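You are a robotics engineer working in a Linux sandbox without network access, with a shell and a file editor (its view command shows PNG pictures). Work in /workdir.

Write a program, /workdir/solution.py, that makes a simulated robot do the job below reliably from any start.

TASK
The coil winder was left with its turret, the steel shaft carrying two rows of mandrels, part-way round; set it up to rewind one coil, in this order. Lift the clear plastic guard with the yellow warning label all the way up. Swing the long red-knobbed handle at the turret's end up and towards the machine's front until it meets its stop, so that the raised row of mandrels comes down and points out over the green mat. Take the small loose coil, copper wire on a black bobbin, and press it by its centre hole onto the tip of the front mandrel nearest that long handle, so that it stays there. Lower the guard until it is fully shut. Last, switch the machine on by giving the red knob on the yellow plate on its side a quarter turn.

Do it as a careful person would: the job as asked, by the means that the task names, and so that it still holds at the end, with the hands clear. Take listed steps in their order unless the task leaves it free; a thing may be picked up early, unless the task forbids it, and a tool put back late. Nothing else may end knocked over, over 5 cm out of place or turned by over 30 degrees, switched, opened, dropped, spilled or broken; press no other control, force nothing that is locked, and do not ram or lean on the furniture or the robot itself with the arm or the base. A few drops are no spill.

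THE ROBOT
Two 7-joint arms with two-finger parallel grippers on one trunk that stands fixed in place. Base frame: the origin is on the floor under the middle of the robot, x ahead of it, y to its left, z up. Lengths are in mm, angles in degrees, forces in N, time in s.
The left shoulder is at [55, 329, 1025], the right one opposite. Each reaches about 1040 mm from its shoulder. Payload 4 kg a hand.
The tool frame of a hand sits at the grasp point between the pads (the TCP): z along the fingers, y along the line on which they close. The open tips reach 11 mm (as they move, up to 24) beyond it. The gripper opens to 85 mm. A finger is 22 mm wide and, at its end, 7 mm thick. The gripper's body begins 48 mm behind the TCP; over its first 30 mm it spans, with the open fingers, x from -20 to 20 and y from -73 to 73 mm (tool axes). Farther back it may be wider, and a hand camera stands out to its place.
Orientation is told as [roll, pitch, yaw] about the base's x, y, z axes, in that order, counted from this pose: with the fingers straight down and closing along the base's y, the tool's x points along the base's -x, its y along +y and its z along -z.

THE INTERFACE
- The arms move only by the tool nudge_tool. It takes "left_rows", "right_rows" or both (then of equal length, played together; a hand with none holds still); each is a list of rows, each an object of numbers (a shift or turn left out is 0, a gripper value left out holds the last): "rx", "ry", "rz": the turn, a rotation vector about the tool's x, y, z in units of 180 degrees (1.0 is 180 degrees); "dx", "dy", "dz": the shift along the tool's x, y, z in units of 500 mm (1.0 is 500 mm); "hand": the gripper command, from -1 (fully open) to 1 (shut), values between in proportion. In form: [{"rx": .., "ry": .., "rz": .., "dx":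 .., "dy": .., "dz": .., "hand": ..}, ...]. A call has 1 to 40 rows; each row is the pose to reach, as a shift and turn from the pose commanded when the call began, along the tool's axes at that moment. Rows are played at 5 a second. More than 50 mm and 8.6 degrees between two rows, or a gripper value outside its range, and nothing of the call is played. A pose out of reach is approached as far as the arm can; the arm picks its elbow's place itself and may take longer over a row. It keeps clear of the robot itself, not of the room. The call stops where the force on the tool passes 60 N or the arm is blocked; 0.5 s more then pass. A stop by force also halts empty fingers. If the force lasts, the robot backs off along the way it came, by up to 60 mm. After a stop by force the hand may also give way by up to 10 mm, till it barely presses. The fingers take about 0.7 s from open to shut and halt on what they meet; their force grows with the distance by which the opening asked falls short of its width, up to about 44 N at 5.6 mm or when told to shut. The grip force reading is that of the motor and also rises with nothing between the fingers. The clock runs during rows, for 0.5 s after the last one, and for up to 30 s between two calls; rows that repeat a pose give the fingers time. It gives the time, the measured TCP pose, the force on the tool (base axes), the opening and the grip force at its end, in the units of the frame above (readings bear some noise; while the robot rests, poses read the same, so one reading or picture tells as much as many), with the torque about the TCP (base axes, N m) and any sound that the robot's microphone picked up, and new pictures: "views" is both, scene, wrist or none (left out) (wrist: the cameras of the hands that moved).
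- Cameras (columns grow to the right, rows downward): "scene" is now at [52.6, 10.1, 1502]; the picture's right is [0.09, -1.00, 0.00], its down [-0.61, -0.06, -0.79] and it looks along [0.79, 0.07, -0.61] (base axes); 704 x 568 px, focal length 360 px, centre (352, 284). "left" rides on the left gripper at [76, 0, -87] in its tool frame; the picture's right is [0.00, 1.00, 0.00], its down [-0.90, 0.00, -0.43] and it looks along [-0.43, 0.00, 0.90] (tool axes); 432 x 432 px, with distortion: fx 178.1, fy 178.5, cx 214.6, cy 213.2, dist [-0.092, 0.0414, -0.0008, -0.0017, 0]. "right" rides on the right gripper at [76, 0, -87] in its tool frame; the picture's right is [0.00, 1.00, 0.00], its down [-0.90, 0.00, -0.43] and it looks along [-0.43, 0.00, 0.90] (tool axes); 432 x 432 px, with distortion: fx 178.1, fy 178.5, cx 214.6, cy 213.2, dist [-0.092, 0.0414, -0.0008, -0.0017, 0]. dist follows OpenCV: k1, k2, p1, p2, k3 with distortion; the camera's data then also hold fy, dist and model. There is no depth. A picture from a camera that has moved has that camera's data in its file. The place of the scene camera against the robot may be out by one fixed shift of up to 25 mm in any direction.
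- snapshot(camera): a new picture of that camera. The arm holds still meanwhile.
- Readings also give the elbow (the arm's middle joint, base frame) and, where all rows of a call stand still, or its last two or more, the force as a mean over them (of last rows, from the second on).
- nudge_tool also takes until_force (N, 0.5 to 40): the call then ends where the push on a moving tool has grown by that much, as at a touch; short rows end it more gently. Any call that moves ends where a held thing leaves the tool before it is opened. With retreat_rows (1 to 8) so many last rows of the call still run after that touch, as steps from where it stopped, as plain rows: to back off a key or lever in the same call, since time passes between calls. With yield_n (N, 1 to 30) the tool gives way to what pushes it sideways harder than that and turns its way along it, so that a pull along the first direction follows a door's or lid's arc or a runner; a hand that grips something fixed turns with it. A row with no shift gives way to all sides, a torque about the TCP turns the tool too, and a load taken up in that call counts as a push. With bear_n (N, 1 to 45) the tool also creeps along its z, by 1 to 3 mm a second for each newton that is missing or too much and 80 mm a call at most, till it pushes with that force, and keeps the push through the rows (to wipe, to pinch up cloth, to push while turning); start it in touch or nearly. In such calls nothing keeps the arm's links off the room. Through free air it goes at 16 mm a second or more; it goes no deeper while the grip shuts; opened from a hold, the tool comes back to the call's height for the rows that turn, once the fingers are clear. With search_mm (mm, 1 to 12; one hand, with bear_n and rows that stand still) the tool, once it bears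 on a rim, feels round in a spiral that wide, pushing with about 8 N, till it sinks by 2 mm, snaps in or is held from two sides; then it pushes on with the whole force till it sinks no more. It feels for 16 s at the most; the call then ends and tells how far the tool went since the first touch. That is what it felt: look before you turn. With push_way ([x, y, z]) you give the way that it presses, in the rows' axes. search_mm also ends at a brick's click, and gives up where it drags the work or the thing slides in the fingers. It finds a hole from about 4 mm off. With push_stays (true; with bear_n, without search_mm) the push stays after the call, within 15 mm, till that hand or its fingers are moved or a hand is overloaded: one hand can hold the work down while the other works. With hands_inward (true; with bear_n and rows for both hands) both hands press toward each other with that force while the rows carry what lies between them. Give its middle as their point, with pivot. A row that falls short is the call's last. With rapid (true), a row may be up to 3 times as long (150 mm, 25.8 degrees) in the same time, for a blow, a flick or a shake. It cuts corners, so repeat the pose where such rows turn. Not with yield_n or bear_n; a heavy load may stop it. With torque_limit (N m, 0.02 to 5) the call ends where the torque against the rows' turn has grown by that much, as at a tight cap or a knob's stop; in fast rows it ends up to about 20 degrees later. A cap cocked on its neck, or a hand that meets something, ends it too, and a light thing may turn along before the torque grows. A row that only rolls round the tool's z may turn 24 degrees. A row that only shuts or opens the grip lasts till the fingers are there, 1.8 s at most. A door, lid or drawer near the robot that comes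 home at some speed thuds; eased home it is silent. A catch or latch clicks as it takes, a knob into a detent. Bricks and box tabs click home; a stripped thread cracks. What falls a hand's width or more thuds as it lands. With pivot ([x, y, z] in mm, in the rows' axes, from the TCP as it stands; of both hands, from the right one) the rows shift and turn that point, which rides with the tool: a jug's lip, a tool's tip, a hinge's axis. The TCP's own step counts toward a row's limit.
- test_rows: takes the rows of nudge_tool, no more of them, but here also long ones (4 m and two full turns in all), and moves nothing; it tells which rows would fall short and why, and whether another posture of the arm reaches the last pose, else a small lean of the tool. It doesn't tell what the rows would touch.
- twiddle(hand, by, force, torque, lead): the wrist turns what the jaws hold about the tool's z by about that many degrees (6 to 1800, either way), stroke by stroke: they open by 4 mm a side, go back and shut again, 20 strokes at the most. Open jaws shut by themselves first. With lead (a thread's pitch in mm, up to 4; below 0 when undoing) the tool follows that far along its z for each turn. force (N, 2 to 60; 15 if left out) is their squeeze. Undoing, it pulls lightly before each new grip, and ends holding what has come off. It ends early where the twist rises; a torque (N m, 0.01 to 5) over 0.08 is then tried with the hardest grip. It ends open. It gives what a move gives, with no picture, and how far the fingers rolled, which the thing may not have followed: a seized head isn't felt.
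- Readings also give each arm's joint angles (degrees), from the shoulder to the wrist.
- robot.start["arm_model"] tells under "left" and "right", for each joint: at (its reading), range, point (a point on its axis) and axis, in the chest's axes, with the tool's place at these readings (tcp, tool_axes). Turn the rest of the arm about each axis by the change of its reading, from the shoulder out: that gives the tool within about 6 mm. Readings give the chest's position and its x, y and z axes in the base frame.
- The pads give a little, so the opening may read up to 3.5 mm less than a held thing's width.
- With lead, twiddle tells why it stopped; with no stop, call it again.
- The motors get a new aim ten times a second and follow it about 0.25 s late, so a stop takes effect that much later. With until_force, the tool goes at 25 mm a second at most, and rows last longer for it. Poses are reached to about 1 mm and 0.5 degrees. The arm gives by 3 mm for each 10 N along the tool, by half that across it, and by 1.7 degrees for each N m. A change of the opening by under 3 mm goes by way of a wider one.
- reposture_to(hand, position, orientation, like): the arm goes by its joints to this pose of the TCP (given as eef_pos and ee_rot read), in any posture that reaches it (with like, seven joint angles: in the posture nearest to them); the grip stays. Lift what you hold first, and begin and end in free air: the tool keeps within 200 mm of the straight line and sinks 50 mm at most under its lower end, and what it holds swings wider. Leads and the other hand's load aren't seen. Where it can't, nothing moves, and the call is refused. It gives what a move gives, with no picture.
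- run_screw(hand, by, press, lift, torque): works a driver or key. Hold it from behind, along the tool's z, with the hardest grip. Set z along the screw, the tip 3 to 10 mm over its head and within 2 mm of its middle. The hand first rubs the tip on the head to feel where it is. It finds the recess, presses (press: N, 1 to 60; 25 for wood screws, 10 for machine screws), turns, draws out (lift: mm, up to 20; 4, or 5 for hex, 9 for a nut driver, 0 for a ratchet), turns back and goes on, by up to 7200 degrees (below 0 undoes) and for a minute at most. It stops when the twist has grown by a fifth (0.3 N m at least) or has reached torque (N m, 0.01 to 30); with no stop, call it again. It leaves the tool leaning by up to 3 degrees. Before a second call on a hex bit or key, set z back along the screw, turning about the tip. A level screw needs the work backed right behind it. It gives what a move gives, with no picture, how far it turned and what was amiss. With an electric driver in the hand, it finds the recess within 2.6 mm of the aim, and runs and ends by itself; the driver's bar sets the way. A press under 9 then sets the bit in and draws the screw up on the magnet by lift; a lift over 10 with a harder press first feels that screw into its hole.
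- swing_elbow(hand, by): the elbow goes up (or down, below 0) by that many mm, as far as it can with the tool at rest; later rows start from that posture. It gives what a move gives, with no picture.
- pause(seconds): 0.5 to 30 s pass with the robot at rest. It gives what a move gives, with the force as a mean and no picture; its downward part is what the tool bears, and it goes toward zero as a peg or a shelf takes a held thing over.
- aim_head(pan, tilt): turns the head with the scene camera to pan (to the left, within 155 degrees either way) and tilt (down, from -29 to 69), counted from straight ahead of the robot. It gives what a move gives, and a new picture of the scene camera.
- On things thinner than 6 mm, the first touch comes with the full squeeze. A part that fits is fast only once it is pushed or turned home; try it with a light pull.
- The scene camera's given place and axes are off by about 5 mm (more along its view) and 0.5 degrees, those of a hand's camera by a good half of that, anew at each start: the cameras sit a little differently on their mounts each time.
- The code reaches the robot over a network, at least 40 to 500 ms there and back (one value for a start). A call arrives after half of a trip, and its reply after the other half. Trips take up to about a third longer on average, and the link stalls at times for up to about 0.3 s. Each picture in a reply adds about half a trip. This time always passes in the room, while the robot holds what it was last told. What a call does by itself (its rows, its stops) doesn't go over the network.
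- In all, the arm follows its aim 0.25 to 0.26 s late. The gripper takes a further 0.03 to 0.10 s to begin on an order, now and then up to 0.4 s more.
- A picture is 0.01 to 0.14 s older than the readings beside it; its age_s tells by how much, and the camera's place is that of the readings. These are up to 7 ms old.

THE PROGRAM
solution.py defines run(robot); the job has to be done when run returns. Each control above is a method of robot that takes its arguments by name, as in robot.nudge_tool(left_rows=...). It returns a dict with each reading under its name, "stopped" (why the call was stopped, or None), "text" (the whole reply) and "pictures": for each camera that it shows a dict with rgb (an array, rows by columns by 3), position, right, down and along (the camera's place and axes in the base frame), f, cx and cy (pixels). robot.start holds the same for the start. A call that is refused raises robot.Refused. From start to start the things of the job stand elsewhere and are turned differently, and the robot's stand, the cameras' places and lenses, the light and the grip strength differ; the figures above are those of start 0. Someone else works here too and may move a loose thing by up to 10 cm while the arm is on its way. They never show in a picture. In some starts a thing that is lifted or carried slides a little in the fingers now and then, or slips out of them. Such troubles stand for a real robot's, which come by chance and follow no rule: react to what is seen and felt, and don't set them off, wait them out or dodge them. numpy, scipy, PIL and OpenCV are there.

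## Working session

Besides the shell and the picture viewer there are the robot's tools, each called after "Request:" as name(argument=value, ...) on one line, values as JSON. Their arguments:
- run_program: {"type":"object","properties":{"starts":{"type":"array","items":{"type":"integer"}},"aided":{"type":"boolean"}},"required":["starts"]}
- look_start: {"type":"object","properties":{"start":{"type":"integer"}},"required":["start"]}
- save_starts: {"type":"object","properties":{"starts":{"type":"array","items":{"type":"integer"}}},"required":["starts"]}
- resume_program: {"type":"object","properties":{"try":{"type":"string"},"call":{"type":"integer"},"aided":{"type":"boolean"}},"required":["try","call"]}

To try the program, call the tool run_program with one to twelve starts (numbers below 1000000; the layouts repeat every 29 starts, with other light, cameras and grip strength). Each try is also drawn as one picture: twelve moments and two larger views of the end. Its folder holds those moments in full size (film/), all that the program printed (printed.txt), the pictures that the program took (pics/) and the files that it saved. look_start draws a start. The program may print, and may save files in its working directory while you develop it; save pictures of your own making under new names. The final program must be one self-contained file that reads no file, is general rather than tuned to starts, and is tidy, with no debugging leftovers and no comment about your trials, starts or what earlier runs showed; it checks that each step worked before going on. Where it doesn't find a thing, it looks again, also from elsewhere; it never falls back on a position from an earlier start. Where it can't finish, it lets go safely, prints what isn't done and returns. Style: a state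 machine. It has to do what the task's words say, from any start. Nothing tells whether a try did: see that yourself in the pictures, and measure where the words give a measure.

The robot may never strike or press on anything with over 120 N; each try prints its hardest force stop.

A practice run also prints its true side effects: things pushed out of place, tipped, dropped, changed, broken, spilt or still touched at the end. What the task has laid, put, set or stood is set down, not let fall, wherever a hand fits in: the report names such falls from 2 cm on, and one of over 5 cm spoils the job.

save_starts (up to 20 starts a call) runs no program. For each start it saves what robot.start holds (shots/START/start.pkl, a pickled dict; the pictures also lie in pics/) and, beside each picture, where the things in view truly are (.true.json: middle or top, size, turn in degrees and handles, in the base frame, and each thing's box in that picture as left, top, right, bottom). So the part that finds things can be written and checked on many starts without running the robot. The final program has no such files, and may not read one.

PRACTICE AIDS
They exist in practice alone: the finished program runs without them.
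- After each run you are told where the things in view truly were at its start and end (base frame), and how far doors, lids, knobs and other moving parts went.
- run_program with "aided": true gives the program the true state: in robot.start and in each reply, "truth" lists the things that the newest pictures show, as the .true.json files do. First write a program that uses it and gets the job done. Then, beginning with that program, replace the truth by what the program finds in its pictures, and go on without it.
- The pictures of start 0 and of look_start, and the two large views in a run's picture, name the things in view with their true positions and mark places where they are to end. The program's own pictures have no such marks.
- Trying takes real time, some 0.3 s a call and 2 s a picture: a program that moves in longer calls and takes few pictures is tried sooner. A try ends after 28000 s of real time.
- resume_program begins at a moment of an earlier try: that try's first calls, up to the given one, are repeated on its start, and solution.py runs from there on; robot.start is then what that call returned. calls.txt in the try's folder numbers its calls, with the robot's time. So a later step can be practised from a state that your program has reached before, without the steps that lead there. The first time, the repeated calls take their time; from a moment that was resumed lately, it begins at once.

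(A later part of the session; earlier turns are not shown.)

View /workdir/v/a.png

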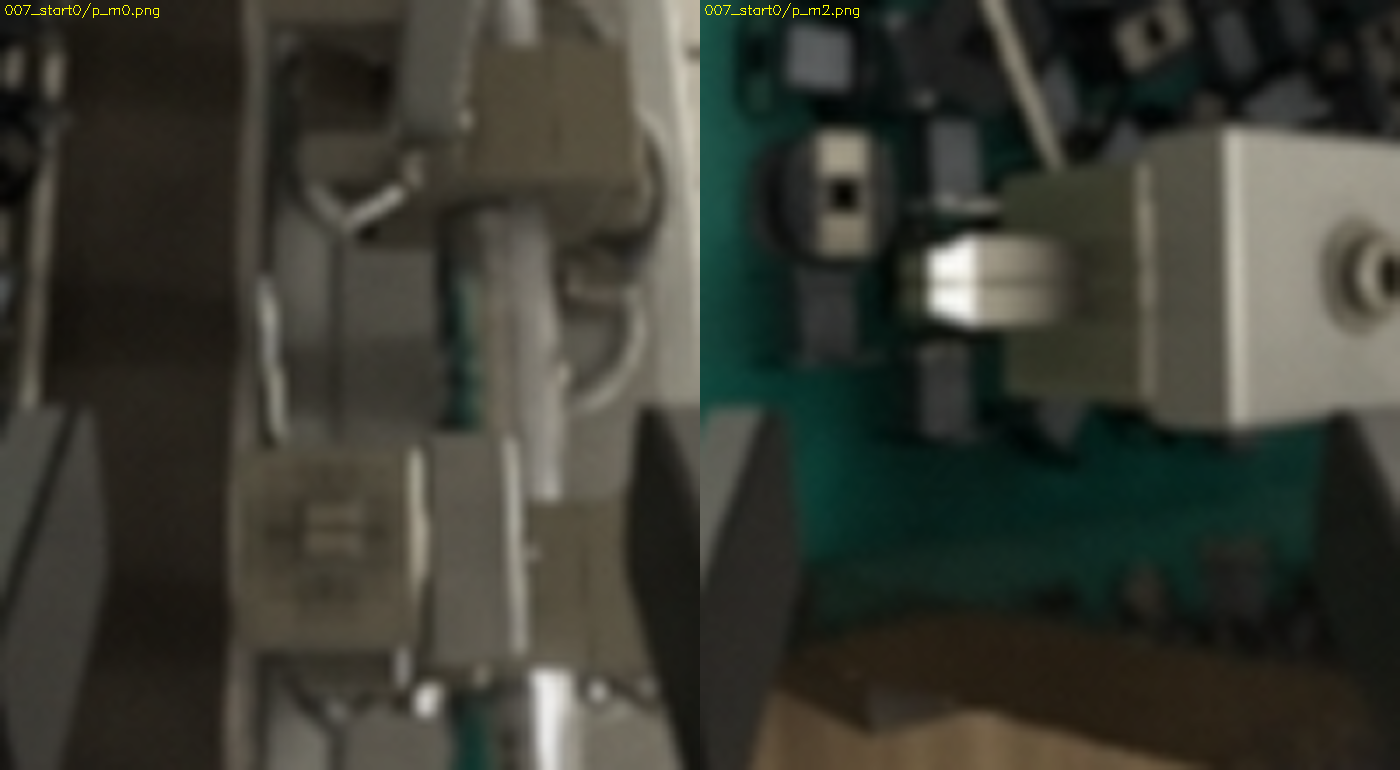

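Request:
resume_program(try="runs/007_start0", call=60, aided=true)

```text
start 0: the program ran to its end; ended at 177 s after 40 calls; force stops 0; side effects: none; picture: runs/008_start0/film.png
truly, at the start (base frame, mm): clear winder guard middle [920.0, -141.0, 1077.0], turned to -0.0 degrees (shut 0.0, open 100.0); turret handle middle [908.0, 32.0, 972.0], turned to 80.0 degrees (shut 0.0, open 180.0); loosely wound reject coil middle [624.0, 438.0, 719.0], turned 118.0 degrees; sixth side A mandrel top [674.0, 85.0, 1083.0], turned -180.0 degrees; main switch middle [562.0, -275.0, 945.0], turned to 0.0 degrees (shut 0.0, open 90.0); sixth winding flyer middle [674.0, -144.0, 1007.0], turned to 0.0 degrees (shut 0.0, open 360.0)
truly, at the end (base frame, mm): clear winder guard middle [920.0, -236.0, 1247.0], turned to 100.0 degrees (shut 0.0, open 100.0); turret handle middle [908.0, 33.0, 973.0], turned to 0.2 degrees (shut 0.0, open 180.0); loosely wound reject coil middle [735.0, 209.0, 813.0], turned -131.0 degrees; sixth side A mandrel top [674.0, 152.0, 941.0], turned -180.0 degrees; main switch middle [562.0, -275.0, 945.0], turned to 0.0 degrees (shut 0.0, open 90.0); tape strip length middle [776.0, 230.0, 800.0], turned to -0.1 degrees (shut 0.0, open 110.0); tape strip middle [775.0, 243.0, 800.0], turned -175.0 degrees; tape strip length middle [777.0, 218.0, 800.0], turned to 0.1 degrees (shut 0.0, open 110.0); tape strip length middle [778.0, 206.0, 800.0], turned to 0.0 degrees (shut 0.0, open 110.0); tape strip length middle [779.0, 195.0, 800.0], turned to -0.1 degrees (shut 0.0, open 110.0); empty bobbin middle [670.0, 103.0, 812.0], turned -86.0 degrees; tape strip length middle [781.0, 183.0, 800.0], turned to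 0.0 degrees (shut 0.0, open 110.0); empty bobbin middle [722.0, 106.0, 812.0], turned 179.0 degrees; empty bobbin middle [695.0, 100.0, 809.0], turned 0.0 degrees; tape strip end middle [783.0, 171.0, 800.0], turned to 0.0 degrees (shut 0.0, open 110.0); tape strip length middle [798.0, 230.0, 800.0], turned to -0.1 degrees (shut 0.0, open 110.0)
truly, parts that move: clear winder guard turns from 0 (shut) to 100 (open) degrees: -0 at the start, -0 to 100 on the way, 100 at the end; turret handle turns from 0 (shut) to 180 (open) degrees: 80 at the start, -0 to 80.4 on the way, 0.2 at the end; main switch turns from 0 (shut) to 90 (open) degrees: 0 at the start, 0 to 0 on the way, 0 at the end; sixth winding flyer turns from 0 (shut) to 360 (open) degrees: 0 at the start, 0 to 0 on the way, 0 at the end; fifth winding flyer turns from 0 (shut) to 360 (open) degrees: 0 at the start, 0 to 0 on the way, 0 at the end; fourth winding flyer turns from 0 (shut) to 360 (open) degrees: 0 at the start, 0 to 0 on the way, 0 at the end; third winding flyer turns from 0 (shut) to 360 (open) degrees: 0 at the start, 0 to 0 on the way, 0 at the end; second winding flyer turns from 0 (shut) to 360 (open) degrees: 0 at the start, 0 to 0 on the way, 0 at the end
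0, 102.0, -83.0, 114.0, 18.0, -19.0, -4.0]  ['stops so far: 1']
  snap i-14 {'clear winder': 100.0, 'turret handl': -0.0, 'main switch': 0.0} [(array([-217.,  135.,  942.]), 49.0, 89)] [array([-226.,  118.,  941.])]
[160.5] -18 l p [-225.7  149.6  941.8] z [0.75, -0.66, -0.01] F [-1.   2.8 -0.1] T [0.0, 0.01, 0.0] w 26.0 44.0 q [-53.0, 101.0, -82.0, 115.0, 18.0, -22.0, -4.0] stopped in row 15 (left hand): the arm was blocked; the commanded pose is now the measured one ['stops so far: 2', 'stopped in row 15 (left hand): the arm was blocked; the commanded pose is now the measured one']
  snap i-18 {'clear winder': 100.0, 'turret handl': -0.0, 'main switch': 0.0} [(array([-216.,  135.,  942.]), 71.0, 89)] [array([-226.,  118.,  941.])]
[165.2] -21 l p [-224.6  149.3  941.5] z [0.74, -0.67, -0.0] F [ 0.9 33.2  1.9] T [0.15, 0.0, 0.1] w 26.0 43.7 q [-53.0, 102.0, -83.0, 114.0, 18.0, -20.0, -4.0]  ['stops so far: 2']
  snap i-21 {'clear winder': 100.0, 'turret handl': -0.0, 'main switch': 0.0} [(array([-216.,  135.,  942.]), 50.0, 90)] [array([-226.,  118.,  941.])]
[170.7] -24 l p [-219.8  129.4  941.4] z [0.75, -0.66, 0.02] F [2.7 1.7 0.2] T [-0.04, 0.02, 0.0] w 26.0 43.6 q [-50.0, 103.0, -83.0, 115.0, 18.0, -25.0, -4.0] stopped in row 18 (left hand): the arm was blocked (hand on something outside); the commanded pose is now the measured one ['stops so far: 3', 'stopped in row 18 (left hand): the arm was blocked (hand on something outside); the commanded pose is now the measured one']
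  snap i-24 {'clear winder': 100.0, 'turret handl': -0.0, 'main switch': 0.0} [(array([-207.,  123.,  942.]), 29.0, 90)] [array([-226.,  118.,  941.])]
[172.8] rel l p [-220.6  128.6  942.2] z [0.75, -0.66, 0.02] F [0.2 0.9 0.1] T [-0.02, -0.01, 0.02] w 45.7 0.0 q [-50.0, 103.0, -83.0, 115.0, 19.0, -25.0, -4.0]  ['heard: thud', 'stops so far: 3']
  snap irel {'clear winder': 100.0, 'turret handl': 0.2, 'main switch': 0.0} [(array([-165.,  175.,  813.]), -131.0, 90)] [array([-226.,  118.,  941.])]
[175.6] back l p [-221.4  189.7  941.5] z [0.75, -0.66, 0.02] F [-0.2 -0.3  0.6] T [-0.02, 0.01, -0.01] w 45.7 0.0 q [-58.0, 104.0, -84.0, 113.0, 20.0, -14.0, -5.0]  ['stops so far: 3']
  snap iback {'clear winder': 100.0, 'turret handl': 0.2, 'main switch': 0.0} [(array([-165.,  175.,  813.]), -131.0, 90)] [array([-226.,  118.,  941.])]
  snap end {'clear winder': 100.0, 'turret handl': 0.2, 'main switch': 0.0} [(array([-165.,  175.,  813.]), -131.0, 90)] [array([-226.,  118.,  941.])]
```

```bash
cd /workdir; ls; ls runs; wc -l src/* dev/*; cat src/a_head.py src/b_plan.py
```

```text
crop.py
dev
mont.py
pics
runs
shots
solution.py
src
start0
tab.py
v
002_start1
004_start0
005_start0
006_start0
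007_start0
008_start0
   95 src/a_head.py
  120 src/b_plan.py
  200 src/c_rig.py
   59 dev/base.py
   19 dev/dbg.py
   27 dev/e1.py
   26 dev/e2.py
   21 dev/e3.py
   46 dev/e4.py
   31 dev/e5.py
   30 dev/geo.py
   16 dev/geo2.py
   16 dev/geo3.py
   24 dev/kin.py
    9 dev/ov.py
   11 dev/p1.py
   25 dev/p2.py
   19 dev/p3.py
   32 dev/plan0.py
   46 dev/util.py
  872 total
"""Sets up the coil winder: guard up, turret round, coil on, guard down, switch on.

Lengths are in mm, angles in degrees and forces in N. Once the machine is found, all poses are in the
machine's frame: X along the turret's shaft away from the long handle, Y towards the green mat, Z up,
with the origin on the floor under the middle of the shaft.
"""
import itertools
import warnings
from collections import namedtuple

import cv2
import numpy as np
from scipy import ndimage
from scipy.optimize import least_squares, minimize
from scipy.spatial.transform import Rotation

X, Y, Z = np.eye(3)
SIDES = ("left", "right")

# The hand
FINGERS_DOWN = np.diag([-1.0, 1.0, -1.0])
FULL_OPENING = 85.0
LENS = np.array([76.0, 0.0, -87.0])
LENS_TILT = 25.6

# The machine's dimensions
BENCH_Z, MAT_Z = 710.0, 800.0
SHAFT = np.array([0.0, 0.0, 972.0])
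BALL = np.array([-441.0, -89.0, 975.0])
BALL_RADIUS = 16.0
TURRET_SWING = 80.0
HINGE = np.array([0.0, -294.0, 1122.0])
BOW = np.array([-100.0, -174.0, 1124.0])
GUARD_SWING = 100.0
PLATE = np.array([-327.0, -309.0, 945.0])
PLATE_SIDE = 48.0
BLADE = np.array([-345.0, -309.0, 945.0])
PIN_TIP = np.array([-226.0, 118.0, 941.0])


# ---------------------------------------------------------------- geometry

Pose = namedtuple("Pose", "p R")


def vec(*values):
    return np.array(values, float)


def unit(v):
    return np.asarray(v, float) / np.linalg.norm(v, axis=-1, keepdims=True)


def turn(axis, degrees):
    return Rotation.from_rotvec(unit(axis) * np.radians(degrees)).as_matrix()


def axes(z, x):
    """The rotation with this z axis and an x axis as near to `x` as it can be."""
    z = unit(z)
    x = unit(x - z * (x @ z))
    return np.column_stack([x, np.cross(z, x), z])


def swung(point, pivot, degrees):
    """A point of a part that has turned about an axis along X through `pivot`."""
    return (point - pivot) @ turn(X, degrees).T + pivot


def backed(pose, distance):
    return Pose(pose.p - distance * pose.R[:, 2], pose.R)


def shifted(pose, shift):
    return Pose(pose.p + shift, pose.R)


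def looking(eye, target, up):
    """The tool pose that puts its camera at `eye`, aimed at `target`, with `up` at the picture's top."""
    R = axes(target - eye, up) @ turn(Y, LENS_TILT)
    return Pose(eye - R @ LENS, R)


def between(start, end, step, angle):
    """Evenly spaced poses from just after `start` to `end`."""
    twist = Rotation.from_matrix(start.R.T @ end.R).as_rotvec()
    count = max(np.linalg.norm(end.p - start.p) / step, np.degrees(np.linalg.norm(twist)) / angle, 1)
    parts = np.linspace(0, 1, int(np.ceil(count)) + 1)[1:]
    return [Pose(start.p + s * (end.p - start.p), start.R @ Rotation.from_rotvec(s * twist).as_matrix())
            for s in parts]


def wrapped(degrees, period=360.0):
    return (degrees + period / 2) % period - period / 2


# ---------------------------------------------------------------- the arms and the room

class Chain:
    """Kinematics of one arm in the base frame, for arrays of postures."""

    def __init__(self, start, side):
        model = start["arm_model"][side]
        chest, origin = np.array(start["chest axes"]).T, np.array(start["chest position"])
        self.points = np.array(model["point"]) @ chest.T + origin
        self.axes = unit(np.array(model["axis"]) @ chest.T)
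        self.tcp = chest @ model["tcp"] + origin
        self.tool = Rotation.from_matrix(chest @ np.array(model["tool_axes"]).T).as_matrix()
        self.at = np.array(model["at"])
        self.low, self.high = np.array(model["range"]).T
        self.cross = np.array([np.cross(np.eye(3), axis) for axis in self.axes])

    def forward(self, q):
        """The tool's pose, and a point on and the direction of each joint's axis."""
        angle = np.radians(q - self.at)[..., None, None]
        turns = np.eye(3) + np.sin(angle) * self.cross + (1 - np.cos(angle)) * (self.cross @ self.cross)
        R, t = np.broadcast_to(np.eye(3), q.shape[:-1] + (3, 3)), 0.0
        points, directions = np.empty((2,) + q.shape + (3,))
        for i in range(7):
            points[..., i, :] = R @ self.points[i] + t
            directions[..., i, :] = R @ self.axes[i]
            R = R @ turns[..., i, :, :]
            t = points[..., i, :] - R @ self.points[i]
        return Pose(R @ self.tcp + t, R @ self.tool), points, directions

    def inverse(self, q, goal, rounds):
        """Moves the postures `q` towards `goal` by least joint motion; also gives the miss in mm."""
        lever = 300.0
        for left in range(rounds, -1, -1):
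            tool, points, directions = self.forward(q)
            twist = Rotation.from_matrix(goal.R @ tool.R.transpose(0, 2, 1)).as_rotvec()
            miss = np.concatenate([(goal.p - tool.p) / lever, twist], -1)
            if left:
                J = np.concatenate([np.cross(directions, tool.p[:, None] - points) / lever, directions], -1)
                step = (J @ np.linalg.solve(J.transpose(0, 2, 1) @ J + 1e-3 * np.eye(6), miss[..., None]))[..., 0]
                step /= np.maximum(1, np.abs(step).max(-1, keepdims=True) / 0.6)
                q = np.clip(q + np.degrees(step), self.low, self.high)
        return q, np.linalg.norm(miss, axis=-1) * lever

    def slack(self, q):
        """How far the posture is from the joints' ends and from a straight elbow."""
        return np.minimum(np.minimum(q - self.low, self.high - q).min(-1), q[..., 3] - 15)

    def balls(self, q, opening):
        """Spheres that cover the arm: upper arm, forearm, hand, and last the four of the fingers."""
        tool, points, _ = self.forward(q)
        shoulder, elbow, wrist = points[..., 1, :], points[..., 3, :], points[..., 5, :]
        arm = [shoulder + s * (elbow - shoulder) for s in np.linspace(0, 1, 7)]
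        arm += [elbow + s * (wrist - elbow) for s in np.linspace(0, 1, 6)[1:]]
        half = opening / 2
        hand = np.array(
            [(0, 0, -255, 48), (0, 0, -205, 45), (0, 0, -160, 44), (0, 0, -120, 42), (0, 0, -85, 34),
             (81, 0, -97, 18), (55, 0, -112, 14), (56, 25, -153, 22), (56, -25, -153, 22), (-47, 0, -106, 19)]
            + [(0, s * (26 + half * 0.65), -62, 22) for s in (-1, 1)]
            + [(0, s * (half + 14), -32, 17) for s in (-1, 1)]
            + [(0, s * (half + 2), z, 12) for z in (-6, 11 - half / 4) for s in (-1, 1)], float)
        centres = tool.p[..., None, :] + hand[:, :3] @ np.swapaxes(tool.R, -1, -2)
        radii = np.concatenate([[62, 58, 54, 52, 52, 56, 62, 54, 50, 50, 52, 58], hand[:, 3]])
        return np.concatenate([np.stack(arm, -2), centres], -2), radii


def box_distance(points, boxes):
    """Distance of each point from the nearest of some boxes, given as (x0, x1, y0, y1, z0, z1)."""
    boxes = np.asarray(boxes, np.float32)
    points = points.astype(np.float32)
    total = 0
    for i in range(3):
        along = points[..., i, None]
        total = total + np.maximum(np.maximum(boxes[:, 2 * i] - along, along - boxes[:, 2 * i + 1]), 0) ** 2
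    return np.sqrt(total.min(-1))


TRUNK = [(-130, 170, -462, 462, 0, 742), (-75, -25, -25, 25, 740, 1450), (-130, 85, -110, 110, 1430, 1600)]
FIXTURES = [
    (-420, 800, -890, 605, 0, BENCH_Z),             # bench
    (-2500, 800, -1500, -880, 0, 2500),             # wall
    (-2500, -1080, -890, -400, 0, 1000),            # cabinet
    (-400, -340, -890, -820, 700, 990),             # plug
    (-315, 305, -250, 217, BENCH_Z, MAT_Z),         # mat on its stand
    (-290, 290, -250, 110, MAT_Z, 850),             # empty bobbins
    (-90, 10, 200, 275, BENCH_Z, 810),              # tape
    (-335, -285, -165, 72, BENCH_Z, 900),           # turret's pedestal
    (-335, -285, -75, 50, 900, 1012),
    (-345, -300, -46, 46, 926, 1018),               # hub
    (-367, -340, -24, 24, 948, 996),
    (-300, 400, -55, 55, 915, 1025),                # shaft
    (-323, 330, -582, -243, BENCH_Z, 1106),         # housing
    (-356, -320, -334, -284, 920, 970),             # switch
    (-217, -183, -316, -235, 1100, 1136),           # guard's hinge
    (-233, 285, -530, -514, 1100, 1240),            # tensioners
    (-243, 292, -567, -481, 1234, 1316),
    (-231, 280, -490, -330, 1312, 1356),
    (330, 700, -300, 300, BENCH_Z, 1200),           # control panel
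]
GUARD = [(-340, 385, -246, -92, 1085, 1093), (-340, -332, -246, -92, 975, 1093),
         (-212, -188, -250, -180, 1093, 1102), (-212, -188, -290, -228, 1093, 1133)]
BOW_BOX = [(-150, -50, -179, -169, 1093, 1129)]
MANDRELS = [(-250, 300, 0, 100, 922, 975), (-250, 300, -100, 0, 969, 1022), (-232, 280, 100, 119, 936, 946)]
HUB = np.array([-360.0, -10.0, 972.0])

Setting = namedtuple("Setting", "guard turret")
"""How far the guard is up, and how far the turret is from its front stop."""


def room_distance(points, setting, holding):
    """Distance of points from the machine and the furniture, less the part that the hand is `holding`."""
    guard = GUARD + (BOW_BOX if holding != "bow" else [])
    distance = np.minimum(box_distance(points, FIXTURES), box_distance(swung(points, HINGE, -setting.guard), guard))
    distance = np.minimum(distance, box_distance(swung(points, SHAFT, -setting.turret), MANDRELS))
    if holding != "ball":
        hub, ball = swung(np.array([HUB, BALL]), SHAFT, setting.turret - TURRET_SWING)
        along = np.clip((points - hub) @ (ball - hub) / np.sum((ball - hub) ** 2), 0, 1)[..., None]
        distance = np.minimum(distance, np.linalg.norm(points - hub - along * (ball - hub), axis=-1) - BALL_RADIUS)
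    return distance
```

```bash
cd /workdir; cat src/c_rig.py dev/dbg.py dev/e4.py dev/e5.py
```

```text
class Trouble(Exception):
    """A step that did not go as planned."""


Move = namedtuple("Move", "side poses settings opening holding")
"""A stretch of work for one hand: its poses, the machine's setting at each, its opening, what it holds."""


class Rig:
    """The robot as seen from the machine's frame, with motions that keep clear of the room."""

    def __init__(self, robot):
        self.robot, self.state = robot, robot.start
        self.chains = {side: Chain(robot.start, side) for side in SIDES}
        self.frame = Pose(np.zeros(3), np.eye(3))
        self.setting = Setting(guard=0.0, turret=TURRET_SWING)
        self.random = np.random.default_rng(1)

    # Readings

    def call(self, control, **arguments):
        try:
            self.state = getattr(self.robot, control)(**arguments)
        except self.robot.Refused as refusal:
            raise Trouble(f"{control} was refused: {refusal}") from None
        return self.state

    def to_base(self, pose):
        return Pose(pose.p @ self.frame.R.T + self.frame.p, self.frame.R @ pose.R)

    def to_machine(self, pose):
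        return Pose((pose.p - self.frame.p) @ self.frame.R, self.frame.R.T @ pose.R)

    def base_pose(self, side):
        R = Rotation.from_euler("xyz", self.state[side + "_ee_rot"], degrees=True).as_matrix() @ FINGERS_DOWN
        return Pose(np.array(self.state[side + "_eef_pos"]), R)

    def pose(self, side):
        return self.to_machine(self.base_pose(side))

    def joints(self, side):
        return np.array(self.state[side + "_joint angles"], float)

    def force(self, side):
        return np.array(self.state[side + "_force"]) @ self.frame.R

    def torque(self, side):
        return np.array(self.state[side + "_wrist_torque"]) @ self.frame.R

    def opening(self, side):
        return self.state[side + "_width"]

    # Planning

    def clearance(self, side, q, setting, opening, holding=None, fingers=True):
        """For each posture, the gap to the room and the gap to the robot's own body."""
        other = SIDES[1 - SIDES.index(side)]
        centres, radii = self.chains[side].balls(q, opening)
        room = room_distance((centres - self.frame.p) @ self.frame.R, setting, holding) - radii
        posts = {s: (x - 42, x + 42, y - 42, y + 42, 740, 1060) for s in SIDES for x, y, _ in self.chains[s].points[:1]}
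        far, far_radii = self.chains[other].balls(self.joints(other), self.opening(other))
        body = [box_distance(centres, TRUNK + [posts[other]]) - radii,
                box_distance(centres[:, 8:], [posts[side]]) - radii[8:],
                (np.linalg.norm(centres[:, 13:, None] - centres[:, None, :6], axis=-1) - radii[:6]).min(-1) - radii[13:],
                (np.linalg.norm(centres[:, :, None] - far, axis=-1) - far_radii).min(-1) - radii]
        return room[:, :None if fingers else -4].min(-1), np.concatenate(body, -1).min(-1)

    def rate(self, move, seeds=None):
        """The best posture to begin a move in, and its merit: how many mm there are to spare all along."""
        chain, now = self.chains[move.side], self.joints(move.side)
        if seeds is None:
            seeds = np.vstack([now, 0.8 * self.random.uniform(chain.low, chain.high, (90, 7))])
        q, miss = chain.inverse(seeds, self.to_base(move.poses[0]), 22)
        first = q = q[miss < 0.5]
        merit, comfort = np.full((2, len(q)), np.inf)
        for pose, setting in zip(move.poses, move.settings):
            if not len(q):
                return -np.inf, None
            before, (q, miss) = q, chain.inverse(q, self.to_base(pose), 3)
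            room, body = self.clearance(move.side, q, setting, move.opening, move.holding, fingers=False)
            ease = np.minimum(np.minimum(body - 15, 3 * chain.slack(q)), 2 * (40 - np.abs(q - before).max(-1)))
            merit, comfort = np.minimum(merit, np.minimum(room, ease)), np.minimum(comfort, ease)
            keep = (miss < 1) & (merit > -10)
            first, q, merit, comfort = first[keep], q[keep], merit[keep], comfort[keep]
        if not len(q):
            return -np.inf, None
        best = np.argmax(np.minimum(merit, 40) + 0.2 * np.minimum(comfort, 75) - 0.02 * np.abs(first - now).max(-1))
        return merit[best], first[best]

    def choose(self, moves, enough):
        """The first of the moves that has `enough` to spare, or else the best; with the posture to begin in."""
        best = (0.0, None, None)
        for move in moves:
            merit, q = self.rate(move)
            if merit > best[0]:
                best = (merit, move, q)
            if merit >= enough:
                break
        if best[1] is None:
            raise Trouble("the arms find no room for it")
        return best[1:]

    def route(self, side, goal, margin):
        """Postures to go through, by straight lines in joint space, from the present one to `goal`."""
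        chain, start, opening = self.chains[side], self.joints(side), self.opening(side)

        def gap(q):
            room, body = self.clearance(side, q, self.setting, opening)
            return np.minimum(room, body)

        ends = np.array([start, goal])
        end_gaps = gap(ends)

        def free(a, b):
            q = np.linspace(a, b, int(np.abs(b - a).max() / 2) + 2)
            away = np.abs(q[:, None] - ends).max(-1)
            need = np.minimum(margin, (end_gaps - 3 + 0.7 * away).min(-1))
            return all(np.all(gap(q[part]) >= need[part]) for part in (np.s_[::6], np.s_[:]))

        trees = [[[start]], [[goal]]]
        new = [goal]
        for attempt in range(2500):
            grown, other = trees[attempt % 2], trees[1 - attempt % 2]
            if attempt:
                spread = self.random.choice([15, 40, 100])
                aim = np.clip(start + self.random.random() * (goal - start) + self.random.normal(0, spread, 7),
                              chain.low + 4, chain.high - 4)
                branch = min(grown, key=lambda b: np.abs(b[-1] - aim).sum())
                aim = branch[-1] + (aim - branch[-1]) * min(1, self.random.uniform(8, 70) / np.abs(aim - branch[-1]).max())
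                if not free(branch[-1], aim):
                    continue
                grown.append(branch + [aim])
            new = grown[-1]
            near = min(other, key=lambda b: np.abs(b[-1] - new[-1]).sum())
            if free(new[-1], near[-1]):
                way = (new + near[::-1])[::1 if attempt % 2 == 0 else -1]
                break
        else:
            raise Trouble("the arm finds no way there")
        route, at = [], 0
        while at < len(way) - 1:
            at = next(k for k in range(len(way) - 1, at, -1) if k == at + 1 or free(way[at], way[k]))
            route.append(way[at])
        return route

    # Motions

    def travel(self, side, goal, margin=30.0):
        """Takes the arm through free air to a posture."""
        at = self.joints(side)
        for corner in self.route(side, goal, margin):
            for q in np.linspace(at, corner, int(np.abs(corner - at).max() / 45) + 2)[1:]:
                tool = self.chains[side].forward(q)[0]
                with warnings.catch_warnings():
                    warnings.simplefilter("ignore")
                    angles = Rotation.from_matrix(tool.R @ FINGERS_DOWN).as_euler("xyz", degrees=True)
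                self.call("reposture_to", hand=side, position=tool.p.tolist(), orientation=angles.tolist(), like=q.tolist())
                if self.state["stopped"]:
                    raise Trouble(f"the arm was stopped on its way: {self.state['stopped']}")
            at = corner

    def follow(self, side, poses, step=20.0, angle=5.0, rest=1, **options):
        """Moves the tool through poses on straight lines; tells why it was stopped, if it was."""
        path = []
        for pose in poses:
            path += between(path[-1] if path else self.pose(side), pose, step, angle)
        path += path[-1:] * rest
        for first in range(0, len(path), 40):
            now, rows = self.pose(side), []
            for pose in path[first:first + 40]:
                shift = (pose.p - now.p) @ now.R / 500
                twist = Rotation.from_matrix(now.R.T @ pose.R).as_rotvec() / np.pi
                rows.append(dict(zip(("dx", "dy", "dz", "rx", "ry", "rz"), [*shift.tolist(), *twist.tolist()])))
            if self.call("nudge_tool", **{side + "_rows": rows}, **options)["stopped"]:
                break
        return self.state["stopped"]

    def glide(self, side, *poses, **options):
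        """Like `follow`, where nothing should be met."""
        stopped = self.follow(side, poses, **options)
        if stopped:
            raise Trouble(f"the hand met something: {stopped}")

    def grip(self, side, opening):
        """Sets the fingers and tells the opening that they reach."""
        self.call("nudge_tool", **{side + "_rows": [{"hand": 1 - 2 * opening / FULL_OPENING}] * 2})
        return self.opening(side)

    def park(self, side):
        """Folds an idle arm out to its own side."""
        shoulder, sign = self.chains[side].points[1], 1 if side == "left" else -1
        moves = []
        for bearing in (95, 120, 145, 70, 45):
            out = turn(Z, sign * bearing) @ X
            pose = self.to_machine(Pose(shoulder + 300 * out + 170 * Z, axes(-Z, -out)))
            moves.append(Move(side, [pose], [self.setting], FULL_OPENING, None))
        if min(np.linalg.norm(move.poses[0].p - self.pose(side).p) for move in moves) > 20:
            self.travel(side, self.choose(moves, enough=70)[1])


import pickle, time
np.set_printoptions(precision=1,suppress=True,linewidth=200)
def truth(g):
    return {t['name']:t for t in g.state.get('truth') or []}
def show(g,h,tag=''):
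    P=g.pose(h)
    print(f"[{g.state['time']}] {tag} {h[0]} p",P.p,'z',np.round(P.R[:,2],2).tolist(),'F',g.force(h),'T',np.round(g.torque(h),2).tolist(),'w',g.opening(h),g.state[h+'_gripper_force'],'q',g.joints(h).round().tolist(),g.state['stopped'] or '',[l for l in g.state['text'].split('\n') if not l.startswith(('left_','right_','chest','head','time','left joints','right joints'))])
def snap(g,cam,tag):
    r=g.robot.snapshot(camera=cam); p=r['pictures'][cam]
    d=dict(p); d['truth']=r.get('truth')
    if cam!='scene': d['tool']=tuple(g.base_pose(cam)); d['width']=g.opening(cam)
    pickle.dump(d,open(f'p_{tag}.pkl','wb')); cv2.imwrite(f'p_{tag}.png',p['rgb'][...,::-1])
    T={t['name']:t for t in r.get('truth') or []}
    print('  snap',tag,{k[:12]:v['now'] for k,v in T.items() if 'now' in v and 'fly' not in k and 'tape' not in k},[( (np.array(v['centre'])-g.frame.p)@g.frame.R,v['yaw'],v['tilt']) for k,v in T.items() if 'reject' in k],[(np.array(v['top'])-g.frame.p)@g.frame.R for k,v in T.items() if 'mandrel' in k])
    return T
def true_frame(g):
    t=truth(g)['turret handle']; a=unit(t['axis'])
    return Pose(np.array(t['pivot'])*[1,1,0],np.column_stack([a,np.cross(Z,a),Z]))
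def run(robot):
    g=Rig(robot); g.frame=true_frame(g)
    oc=g.call
    def call(name,**k):
        r=oc(name,**k)
        if name=='reposture_to': print('   rep',r['time'],np.abs(g.joints(k['hand'])-k['like']).max().round(1))
        return r
    g.call=call
    h='right'; al=38
    R0=axes(vec(np.cos(np.radians(al)),0,-np.sin(np.radians(al))),-Z)
    at=lambda t:backed(Pose(swung(vec(-137,-174,1124),HINGE,t),turn(X,t)@R0),8)
    ts=np.linspace(0,100,16)
    mv=Move(h,[backed(at(0),50)]+[at(t) for t in ts]+[backed(at(100),50)],[Setting(t,80) for t in [0,*ts,100]],26,'bow')
    g.grip(h,28)
    m,q=g.rate(mv); print(m,q); g.travel(h,q); show(g,h,'pre'); snap(g,h,'gpre')
    g.glide(h,at(0),step=10); show(g,h,'at'); snap(g,h,'gat')
    g.grip(h,0); show(g,h,'grip'); snap(g,h,'ggrip')
    for a,b in ((0,10),(10,30),(30,60),(60,90),(90,97),(97,100),(100,102)):
        g.follow(h,[at(t) for t in np.linspace(a,b,4)[1:]],angle=3); show(g,h,b); snap(g,'scene' if b in (60,102) else h,f'g{b}')
    g.grip(h,28); show(g,h,'rel')
    g.glide(h,backed(g.pose(h),50),step=10); show(g,h,'back'); snap(g,h,'gback')
    g.setting=Setting(100,80)
    g.park(h); show(g,h,'park'); snap(g,'scene','open')
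    h='left'
    rod=unit(swung(HUB-BALL,0*X,-40))
    moves=[]
    for zdir in ((1,-.3,-1),(1,-1,-1),(1,0,-.5),(.3,0,-1)):
        y=unit(np.cross(unit(zdir),rod)); x=np.cross(y,unit(zdir)); x*=np.sign(x[2])
        R=axes(vec(*zdir),x); ts=np.linspace(80,0,11)
        P=[backed(Pose(swung(BALL,SHAFT,t-80),R),5) for t in ts]
        moves.append(Move(h,[backed(P[0],60)]+P+[backed(P[-1],60)],[Setting(100,t) for t in [80,*ts,0]],55,'ball'))
        print(zdir,g.rate(moves[-1]))
    mv,q=g.choose(moves,20); g.grip(h,55); g.travel(h,q); show(g,h,'pre'); snap(g,h,'bpre')
    g.glide(h,mv.poses[1],step=10); g.grip(h,0); show(g,h,'grip'); snap(g,h,'bgrip')
    R=mv.poses[1].R
    at=lambda t:backed(Pose(swung(BALL,SHAFT,t-80),R),5)
    for a,b in ((80,70),(70,40),(40,15),(15,5),(5,0),(0,-3)):
        g.follow(h,[at(t) for t in np.linspace(a,b,5)[1:]],step=6); show(g,h,b); snap(g,h,f'b{b}')
    g.grip(h,55); show(g,h,'rel'); g.glide(h,backed(g.pose(h),60)); g.setting=Setting(100,0); snap(g,h,'bback')
    for i,(eye,up) in enumerate((((-240,235,945),X),((-330,190,960),Z),((-230,190,1030),X))):
        P=looking(vec(*eye),PIN_TIP,up) 
        if i==0: P=backed(Pose(PIN_TIP+[0,25,0],axes(vec(1,-1,0),X)),15)
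        try:
            mv,q=g.choose([Move(h,[P],[g.setting],55,None)],20); g.travel(h,q); show(g,h,'view'); snap(g,h,f'm{i}')
        except Trouble as e: print(e)
    snap(g,'scene','end')
def run(robot):
    g=Rig(robot); g.frame=Pose(vec(900,34,0),np.eye(3)); g.setting=Setting(100,0)
    h='left'
    T=snap(g,'scene','s')
    c=vec(-276,404,719); yaw=118
    tilt=45
    def grasp(sign):
        y=turn(Z,yaw)@X*sign; out=np.cross(y,Z)
        z=-np.cos(np.radians(tilt))*Z+np.sin(np.radians(tilt))*out
        return axes(z,Z)
    moves=[]
    for s in (1,-1):
        R=grasp(s); low=(np.array([[11,0,22],[-11,0,22]])@R.T)[:,2].min()
        tip=c+[0,0,0]; P=Pose(c-R[:,2]*15,R); P=shifted(P,Z*(711.5-(P.p[2]+low)))
        moves.append(Move(h,[shifted(P,Z*60),P],[g.setting]*2,45,None)); print(P.p,g.rate(moves[-1]))
    mv,q=g.choose(moves,15); g.grip(h,45); g.travel(h,q); show(g,h,'pre'); snap(g,h,'cpre')
    P=mv.poses[1]
    g.glide(h,shifted(P,Z*15),step=10); snap(g,h,'c15')
    g.glide(h,P,step=5); show(g,h,'at'); snap(g,h,'cat')
    g.grip(h,0); show(g,h,'grip'); T=snap(g,h,'cgrip')
    g.glide(h,shifted(P,Z*80),step=10); show(g,h,'up'); T=snap(g,h,'cup')
    H=g.pose(h); cc=np.array(T['loosely wound reject coil']['centre'])-g.frame.p; inh=H.R.T@(cc-H.p); print('inhand',inh)
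    R=axes(vec(1,-1,0),Y)
    at=lambda d:Pose(PIN_TIP+Y*(9.5+d)-R@inh,R)
    mv,q=g.choose([Move(h,[at(50),at(0),at(-19)],[g.setting]*3,25,None)],10); g.travel(h,q); show(g,h,'pre'); snap(g,h,'ipre')
    g.glide(h,at(10),step=8); g.glide(h,at(10)); show(g,h,'near'); snap(g,h,'inear')
    for d in (2,-2,-6,-10,-14,-18,-21,-24):
        g.follow(h,[at(d)],step=2); show(g,h,d); snap(g,h,f'i{d}')
    g.grip(h,45); show(g,h,'rel'); snap(g,h,'irel')
    g.glide(h,shifted(g.pose(h),Y*60),step=10); show(g,h,'back'); snap(g,h,'iback')
    snap(g,'scene','end')
```

```bash
cd /workdir; cut -c1-260 runs/008_start0/printed.txt | head -80; ls runs/008_start0
```

```text
  snap s {'clear winder': 100.0, 'turret handl': 0.0, 'main switch': 0.0} [(array([-276.,  404.,  719.]), 118.0, 0)] [array([-226.,  118.,  941.])]
[-285.4  399.   734.8] (np.float64(30.4619140625), array([-43.9,  80.5, -75.6, 121.8, -47.4, -87.8,  67.7]))
[-266.6  409.   734.8] (-inf, None)
[117.8] pre l p [-285.4  399.3  794.5] z [0.63, 0.33, -0.7] F [ 0.6  0.3 -0.7] T [0.02, 0.01, 0.0] w 44.7 0.1 q [-42.0, 74.0, -68.0, 122.0, -49.0, -80.0, 61.0]  []
  snap cpre {'clear winder': 100.0, 'turret handl': 0.0, 'main switch': 0.0} [(array([-276.,  404.,  719.]), 118.0, 0)] [array([-226.,  118.,  941.])]
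  snap c15 {'clear winder': 100.0, 'turret handl': 0.0, 'main switch': 0.0} [(array([-276.,  404.,  719.]), 118.0, 0)] [array([-226.,  118.,  941.])]
[122.8] at l p [-283.5  399.2  735.1] z [0.62, 0.34, -0.71] F [-0.4  0.6  0.2] T [0.02, -0.01, 0.0] w 44.7 0.0 q [-40.0, 81.0, -62.0, 120.0, -41.0, -82.0, 58.0]  []
  snap cat {'clear winder': 100.0, 'turret handl': 0.0, 'main switch': 0.0} [(array([-276.,  404.,  719.]), 118.0, 0)] [array([-226.,  118.,  941.])]
[125.0] grip l p [-283.4  399.3  735.4] z [0.62, 0.34, -0.7] F [ 0.   0.9 -0.8] T [-0.02, -0.01, 0.0] w 25.5 44.4 q [-40.0, 81.0, -62.0, 120.0, -41.0, -82.0, 58.0]  []
  snap cgrip {'clear winder': 100.0, 'turret handl': 0.0, 'main switch': 0.0} [(array([-276.,  403.,  720.]), 118.0, 0)] [array([-226.,  118.,  941.])]
[128.3] up l p [-285.5  399.   814.4] z [0.62, 0.33, -0.71] F [-0.3  0.5  0. ] T [0.0, -0.03, -0.01] w 25.5 44.0 q [-42.0, 71.0, -70.0, 122.0, -53.0, -79.0, 63.0]  []
  snap cup {'clear winder': 100.0, 'turret handl': 0.0, 'main switch': 0.0} [(array([-278.,  403.,  799.]), 118.0, 0)] [array([-226.,  118.,  941.])]
inhand [-4.8 -0.  16.9]
[134.9] pre l p [-234.5  192.8  941.4] z [0.71, -0.71, -0.0] F [-0.4  0.1 -0.8] T [0.03, -0.03, -0.03] w 25.5 43.9 q [-60.0, 103.0, -84.0, 112.0, 15.0, -7.0, -1.0]  []
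  snap ipre {'clear winder': 100.0, 'turret handl': 0.0, 'main switch': 0.0} [(array([-226.,  177.,  941.]), 24.0, 90)] [array([-226.,  118.,  941.])]
[138.8] near l p [-234.4  152.5  940.3] z [0.71, -0.71, -0.0] F [ 1.1  0.1 -0.7] T [0.02, 0.0, 0.01] w 25.5 44.2 q [-55.0, 103.0, -83.0, 114.0, 18.0, -14.0, -4.0]  []
  snap inear {'clear winder': 100.0, 'turret handl': 0.0, 'main switch': 0.0} [(array([-225.,  137.,  941.]), -102.0, 90)] [array([-226.,  118.,  941.])]
[141.2] 2 l p [-233.7  151.7  940.5] z [0.71, -0.7, -0.0] F [-3.1  8.4 -0.9] T [0.05, 0.0, -0.05] w 25.5 43.6 q [-55.0, 102.0, -83.0, 114.0, 18.0, -15.0, -4.0]  []
  snap i2 {'clear winder': 100.0, 'turret handl': -0.0, 'main switch': 0.0} [(array([-225.,  136.,  941.]), 34.0, 90)] [array([-226.,  118.,  941.])]
[144.1] -2 l p [-233.7  151.5  940.6] z [0.72, -0.7, -0.0] F [-8.1 22.8 -1.5] T [0.14, 0.03, -0.07] w 25.5 44.1 q [-55.0, 102.0, -83.0, 114.0, 18.0, -16.0, -4.0]  []
  snap i-2 {'clear winder': 100.0, 'turret handl': -0.0, 'main switch': 0.0} [(array([-225.,  136.,  941.]), 35.0, 90)] [array([-226.,  118.,  941.])]
[147.3] -6 l p [-229.6  150.4  941.3] z [0.73, -0.69, -0.0] F [-10.7  40.1  -2.6] T [0.24, 0.06, -0.06] w 26.0 43.6 q [-54.0, 102.0, -83.0, 114.0, 18.0, -18.0, -4.0]  []
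  snap i-6 {'clear winder': 100.0, 'turret handl': -0.0, 'main switch': 0.0} [(array([-221.,  136.,  941.]), 66.0, 89)] [array([-226.,  118.,  941.])]
[151.5] -10 l p [-227.6  149.8  941.9] z [0.73, -0.68, -0.01] F [-1.3  2.7  0.2] T [0.03, 0.04, -0.01] w 26.0 44.0 q [-54.0, 102.0, -83.0, 115.0, 18.0, -19.0, -4.0] stopped in row 11 (left hand): the arm was blocked; the commanded pose is now the measured one 
  snap i-10 {'clear winder': 100.0, 'turret handl': -0.0, 'main switch': 0.0} [(array([-218.,  135.,  942.]), 69.0, 89)] [array([-226.,  118.,  941.])]
[155.6] -14 l p [-225.9  149.5  941.6] z [0.73, -0.68, -0.0] F [-0.2 27.3  0.8] T [0.11, 0.02, 0.04] w 26.0 43.8 q [-54.0, 102.0, -83.0, 114.0, 18.0, -19.0, -4.0]  ['stops so far: 1']
  snap i-14 {'clear winder': 100.0, 'turret handl': -0.0, 'main switch': 0.0} [(array([-217.,  135.,  942.]), 49.0, 89)] [array([-226.,  118.,  941.])]
[160.5] -18 l p [-225.7  149.6  941.8] z [0.75, -0.66, -0.01] F [-1.   2.8 -0.1] T [0.0, 0.01, 0.0] w 26.0 44.0 q [-53.0, 101.0, -82.0, 115.0, 18.0, -22.0, -4.0] stopped in row 15 (left hand): the arm was blocked; the commanded pose is now the measured one ['s
  snap i-18 {'clear winder': 100.0, 'turret handl': -0.0, 'main switch': 0.0} [(array([-216.,  135.,  942.]), 71.0, 89)] [array([-226.,  118.,  941.])]
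[165.2] -21 l p [-224.6  149.3  941.5] z [0.74, -0.67, -0.0] F [ 0.9 33.2  1.9] T [0.15, 0.0, 0.1] w 26.0 43.7 q [-53.0, 102.0, -83.0, 114.0, 18.0, -20.0, -4.0]  ['stops so far: 2']
  snap i-21 {'clear winder': 100.0, 'turret handl': -0.0, 'main switch': 0.0} [(array([-216.,  135.,  942.]), 50.0, 90)] [array([-226.,  118.,  941.])]
[170.7] -24 l p [-219.8  129.4  941.4] z [0.75, -0.66, 0.02] F [2.7 1.7 0.2] T [-0.04, 0.02, 0.0] w 26.0 43.6 q [-50.0, 103.0, -83.0, 115.0, 18.0, -25.0, -4.0] stopped in row 18 (left hand): the arm was blocked (hand on something outside); the commanded pose i
  snap i-24 {'clear winder': 100.0, 'turret handl': -0.0, 'main switch': 0.0} [(array([-207.,  123.,  942.]), 29.0, 90)] [array([-226.,  118.,  941.])]
[172.8] rel l p [-220.6  128.6  942.2] z [0.75, -0.66, 0.02] F [0.2 0.9 0.1] T [-0.02, -0.01, 0.02] w 45.7 0.0 q [-50.0, 103.0, -83.0, 115.0, 19.0, -25.0, -4.0]  ['heard: thud', 'stops so far: 3']
  snap irel {'clear winder': 100.0, 'turret handl': 0.2, 'main switch': 0.0} [(array([-165.,  175.,  813.]), -131.0, 90)] [array([-226.,  118.,  941.])]
[175.6] back l p [-221.4  189.7  941.5] z [0.75, -0.66, 0.02] F [-0.2 -0.3  0.6] T [-0.02, 0.01, -0.01] w 45.7 0.0 q [-58.0, 104.0, -84.0, 113.0, 20.0, -14.0, -5.0]  ['stops so far: 3']
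  snap iback {'clear winder': 100.0, 'turret handl': 0.2, 'main switch': 0.0} [(array([-165.,  175.,  813.]), -131.0, 90)] [array([-226.,  118.,  941.])]
  snap end {'clear winder': 100.0, 'turret handl': 0.2, 'main switch': 0.0} [(array([-165.,  175.,  813.]), -131.0, 90)] [array([-226.,  118.,  941.])]
calls.txt
film
film.png
p_c15.pkl
p_c15.png
p_cat.pkl
p_cat.png
p_cgrip.pkl
p_cgrip.png
p_cpre.pkl
p_cpre.png
p_cup.pkl
p_cup.png
p_end.pkl
p_end.png
p_i-10.pkl
p_i-10.png
p_i-14.pkl
p_i-14.png
p_i-18.pkl
p_i-18.png
p_i-2.pkl
p_i-2.png
p_i-21.pkl
p_i-21.png
p_i-24.pkl
p_i-24.png
p_i-6.pkl
p_i-6.png
p_i2.pkl
p_i2.png
p_iback.pkl
p_iback.png
p_inear.pkl
p_inear.png
p_ipre.pkl
p_ipre.png
p_irel.pkl
p_irel.png
p_s.pkl
p_s.png
pics
printed.txt
solution.py
```

```bash
cd /workdir; cat mont.py; R=runs/008_start0; python3 mont.py v/m.png 3 1.3 - $R/p_cpre.png $R/p_cat.png $R/p_cup.png $R/p_ipre.png $R/p_inear.png $R/p_i-2.png
```

```text
import sys,cv2,numpy as np
# mont.py out cols scale [x0,y0,x1,y1|-] files...
o,cols,s,box=sys.argv[1],int(sys.argv[2]),float(sys.argv[3]),sys.argv[4]
ims=[]
for f in sys.argv[5:]:
    im=cv2.imread(f)
    if box!='-':
        x0,y0,x1,y1=map(int,box.split(',')); im=im[y0:y1,x0:x1]
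    im=cv2.resize(im,None,fx=s,fy=s,interpolation=cv2.INTER_CUBIC if s>=1 else cv2.INTER_AREA)
    cv2.putText(im,'/'.join(f.split('/')[-2:])[-34:],(4,14),0,0.45,(0,255,255),1); ims.append(im)
h=max(i.shape[0] for i in ims); w=max(i.shape[1] for i in ims)
out=np.zeros((h*((len(ims)+cols-1)//cols),w*cols,3),np.uint8)
for k,i in enumerate(ims): out[k//cols*h:k//cols*h+i.shape[0],k%cols*w:k%cols*w+i.shape[1]]=i
cv2.imwrite(o,out)
```

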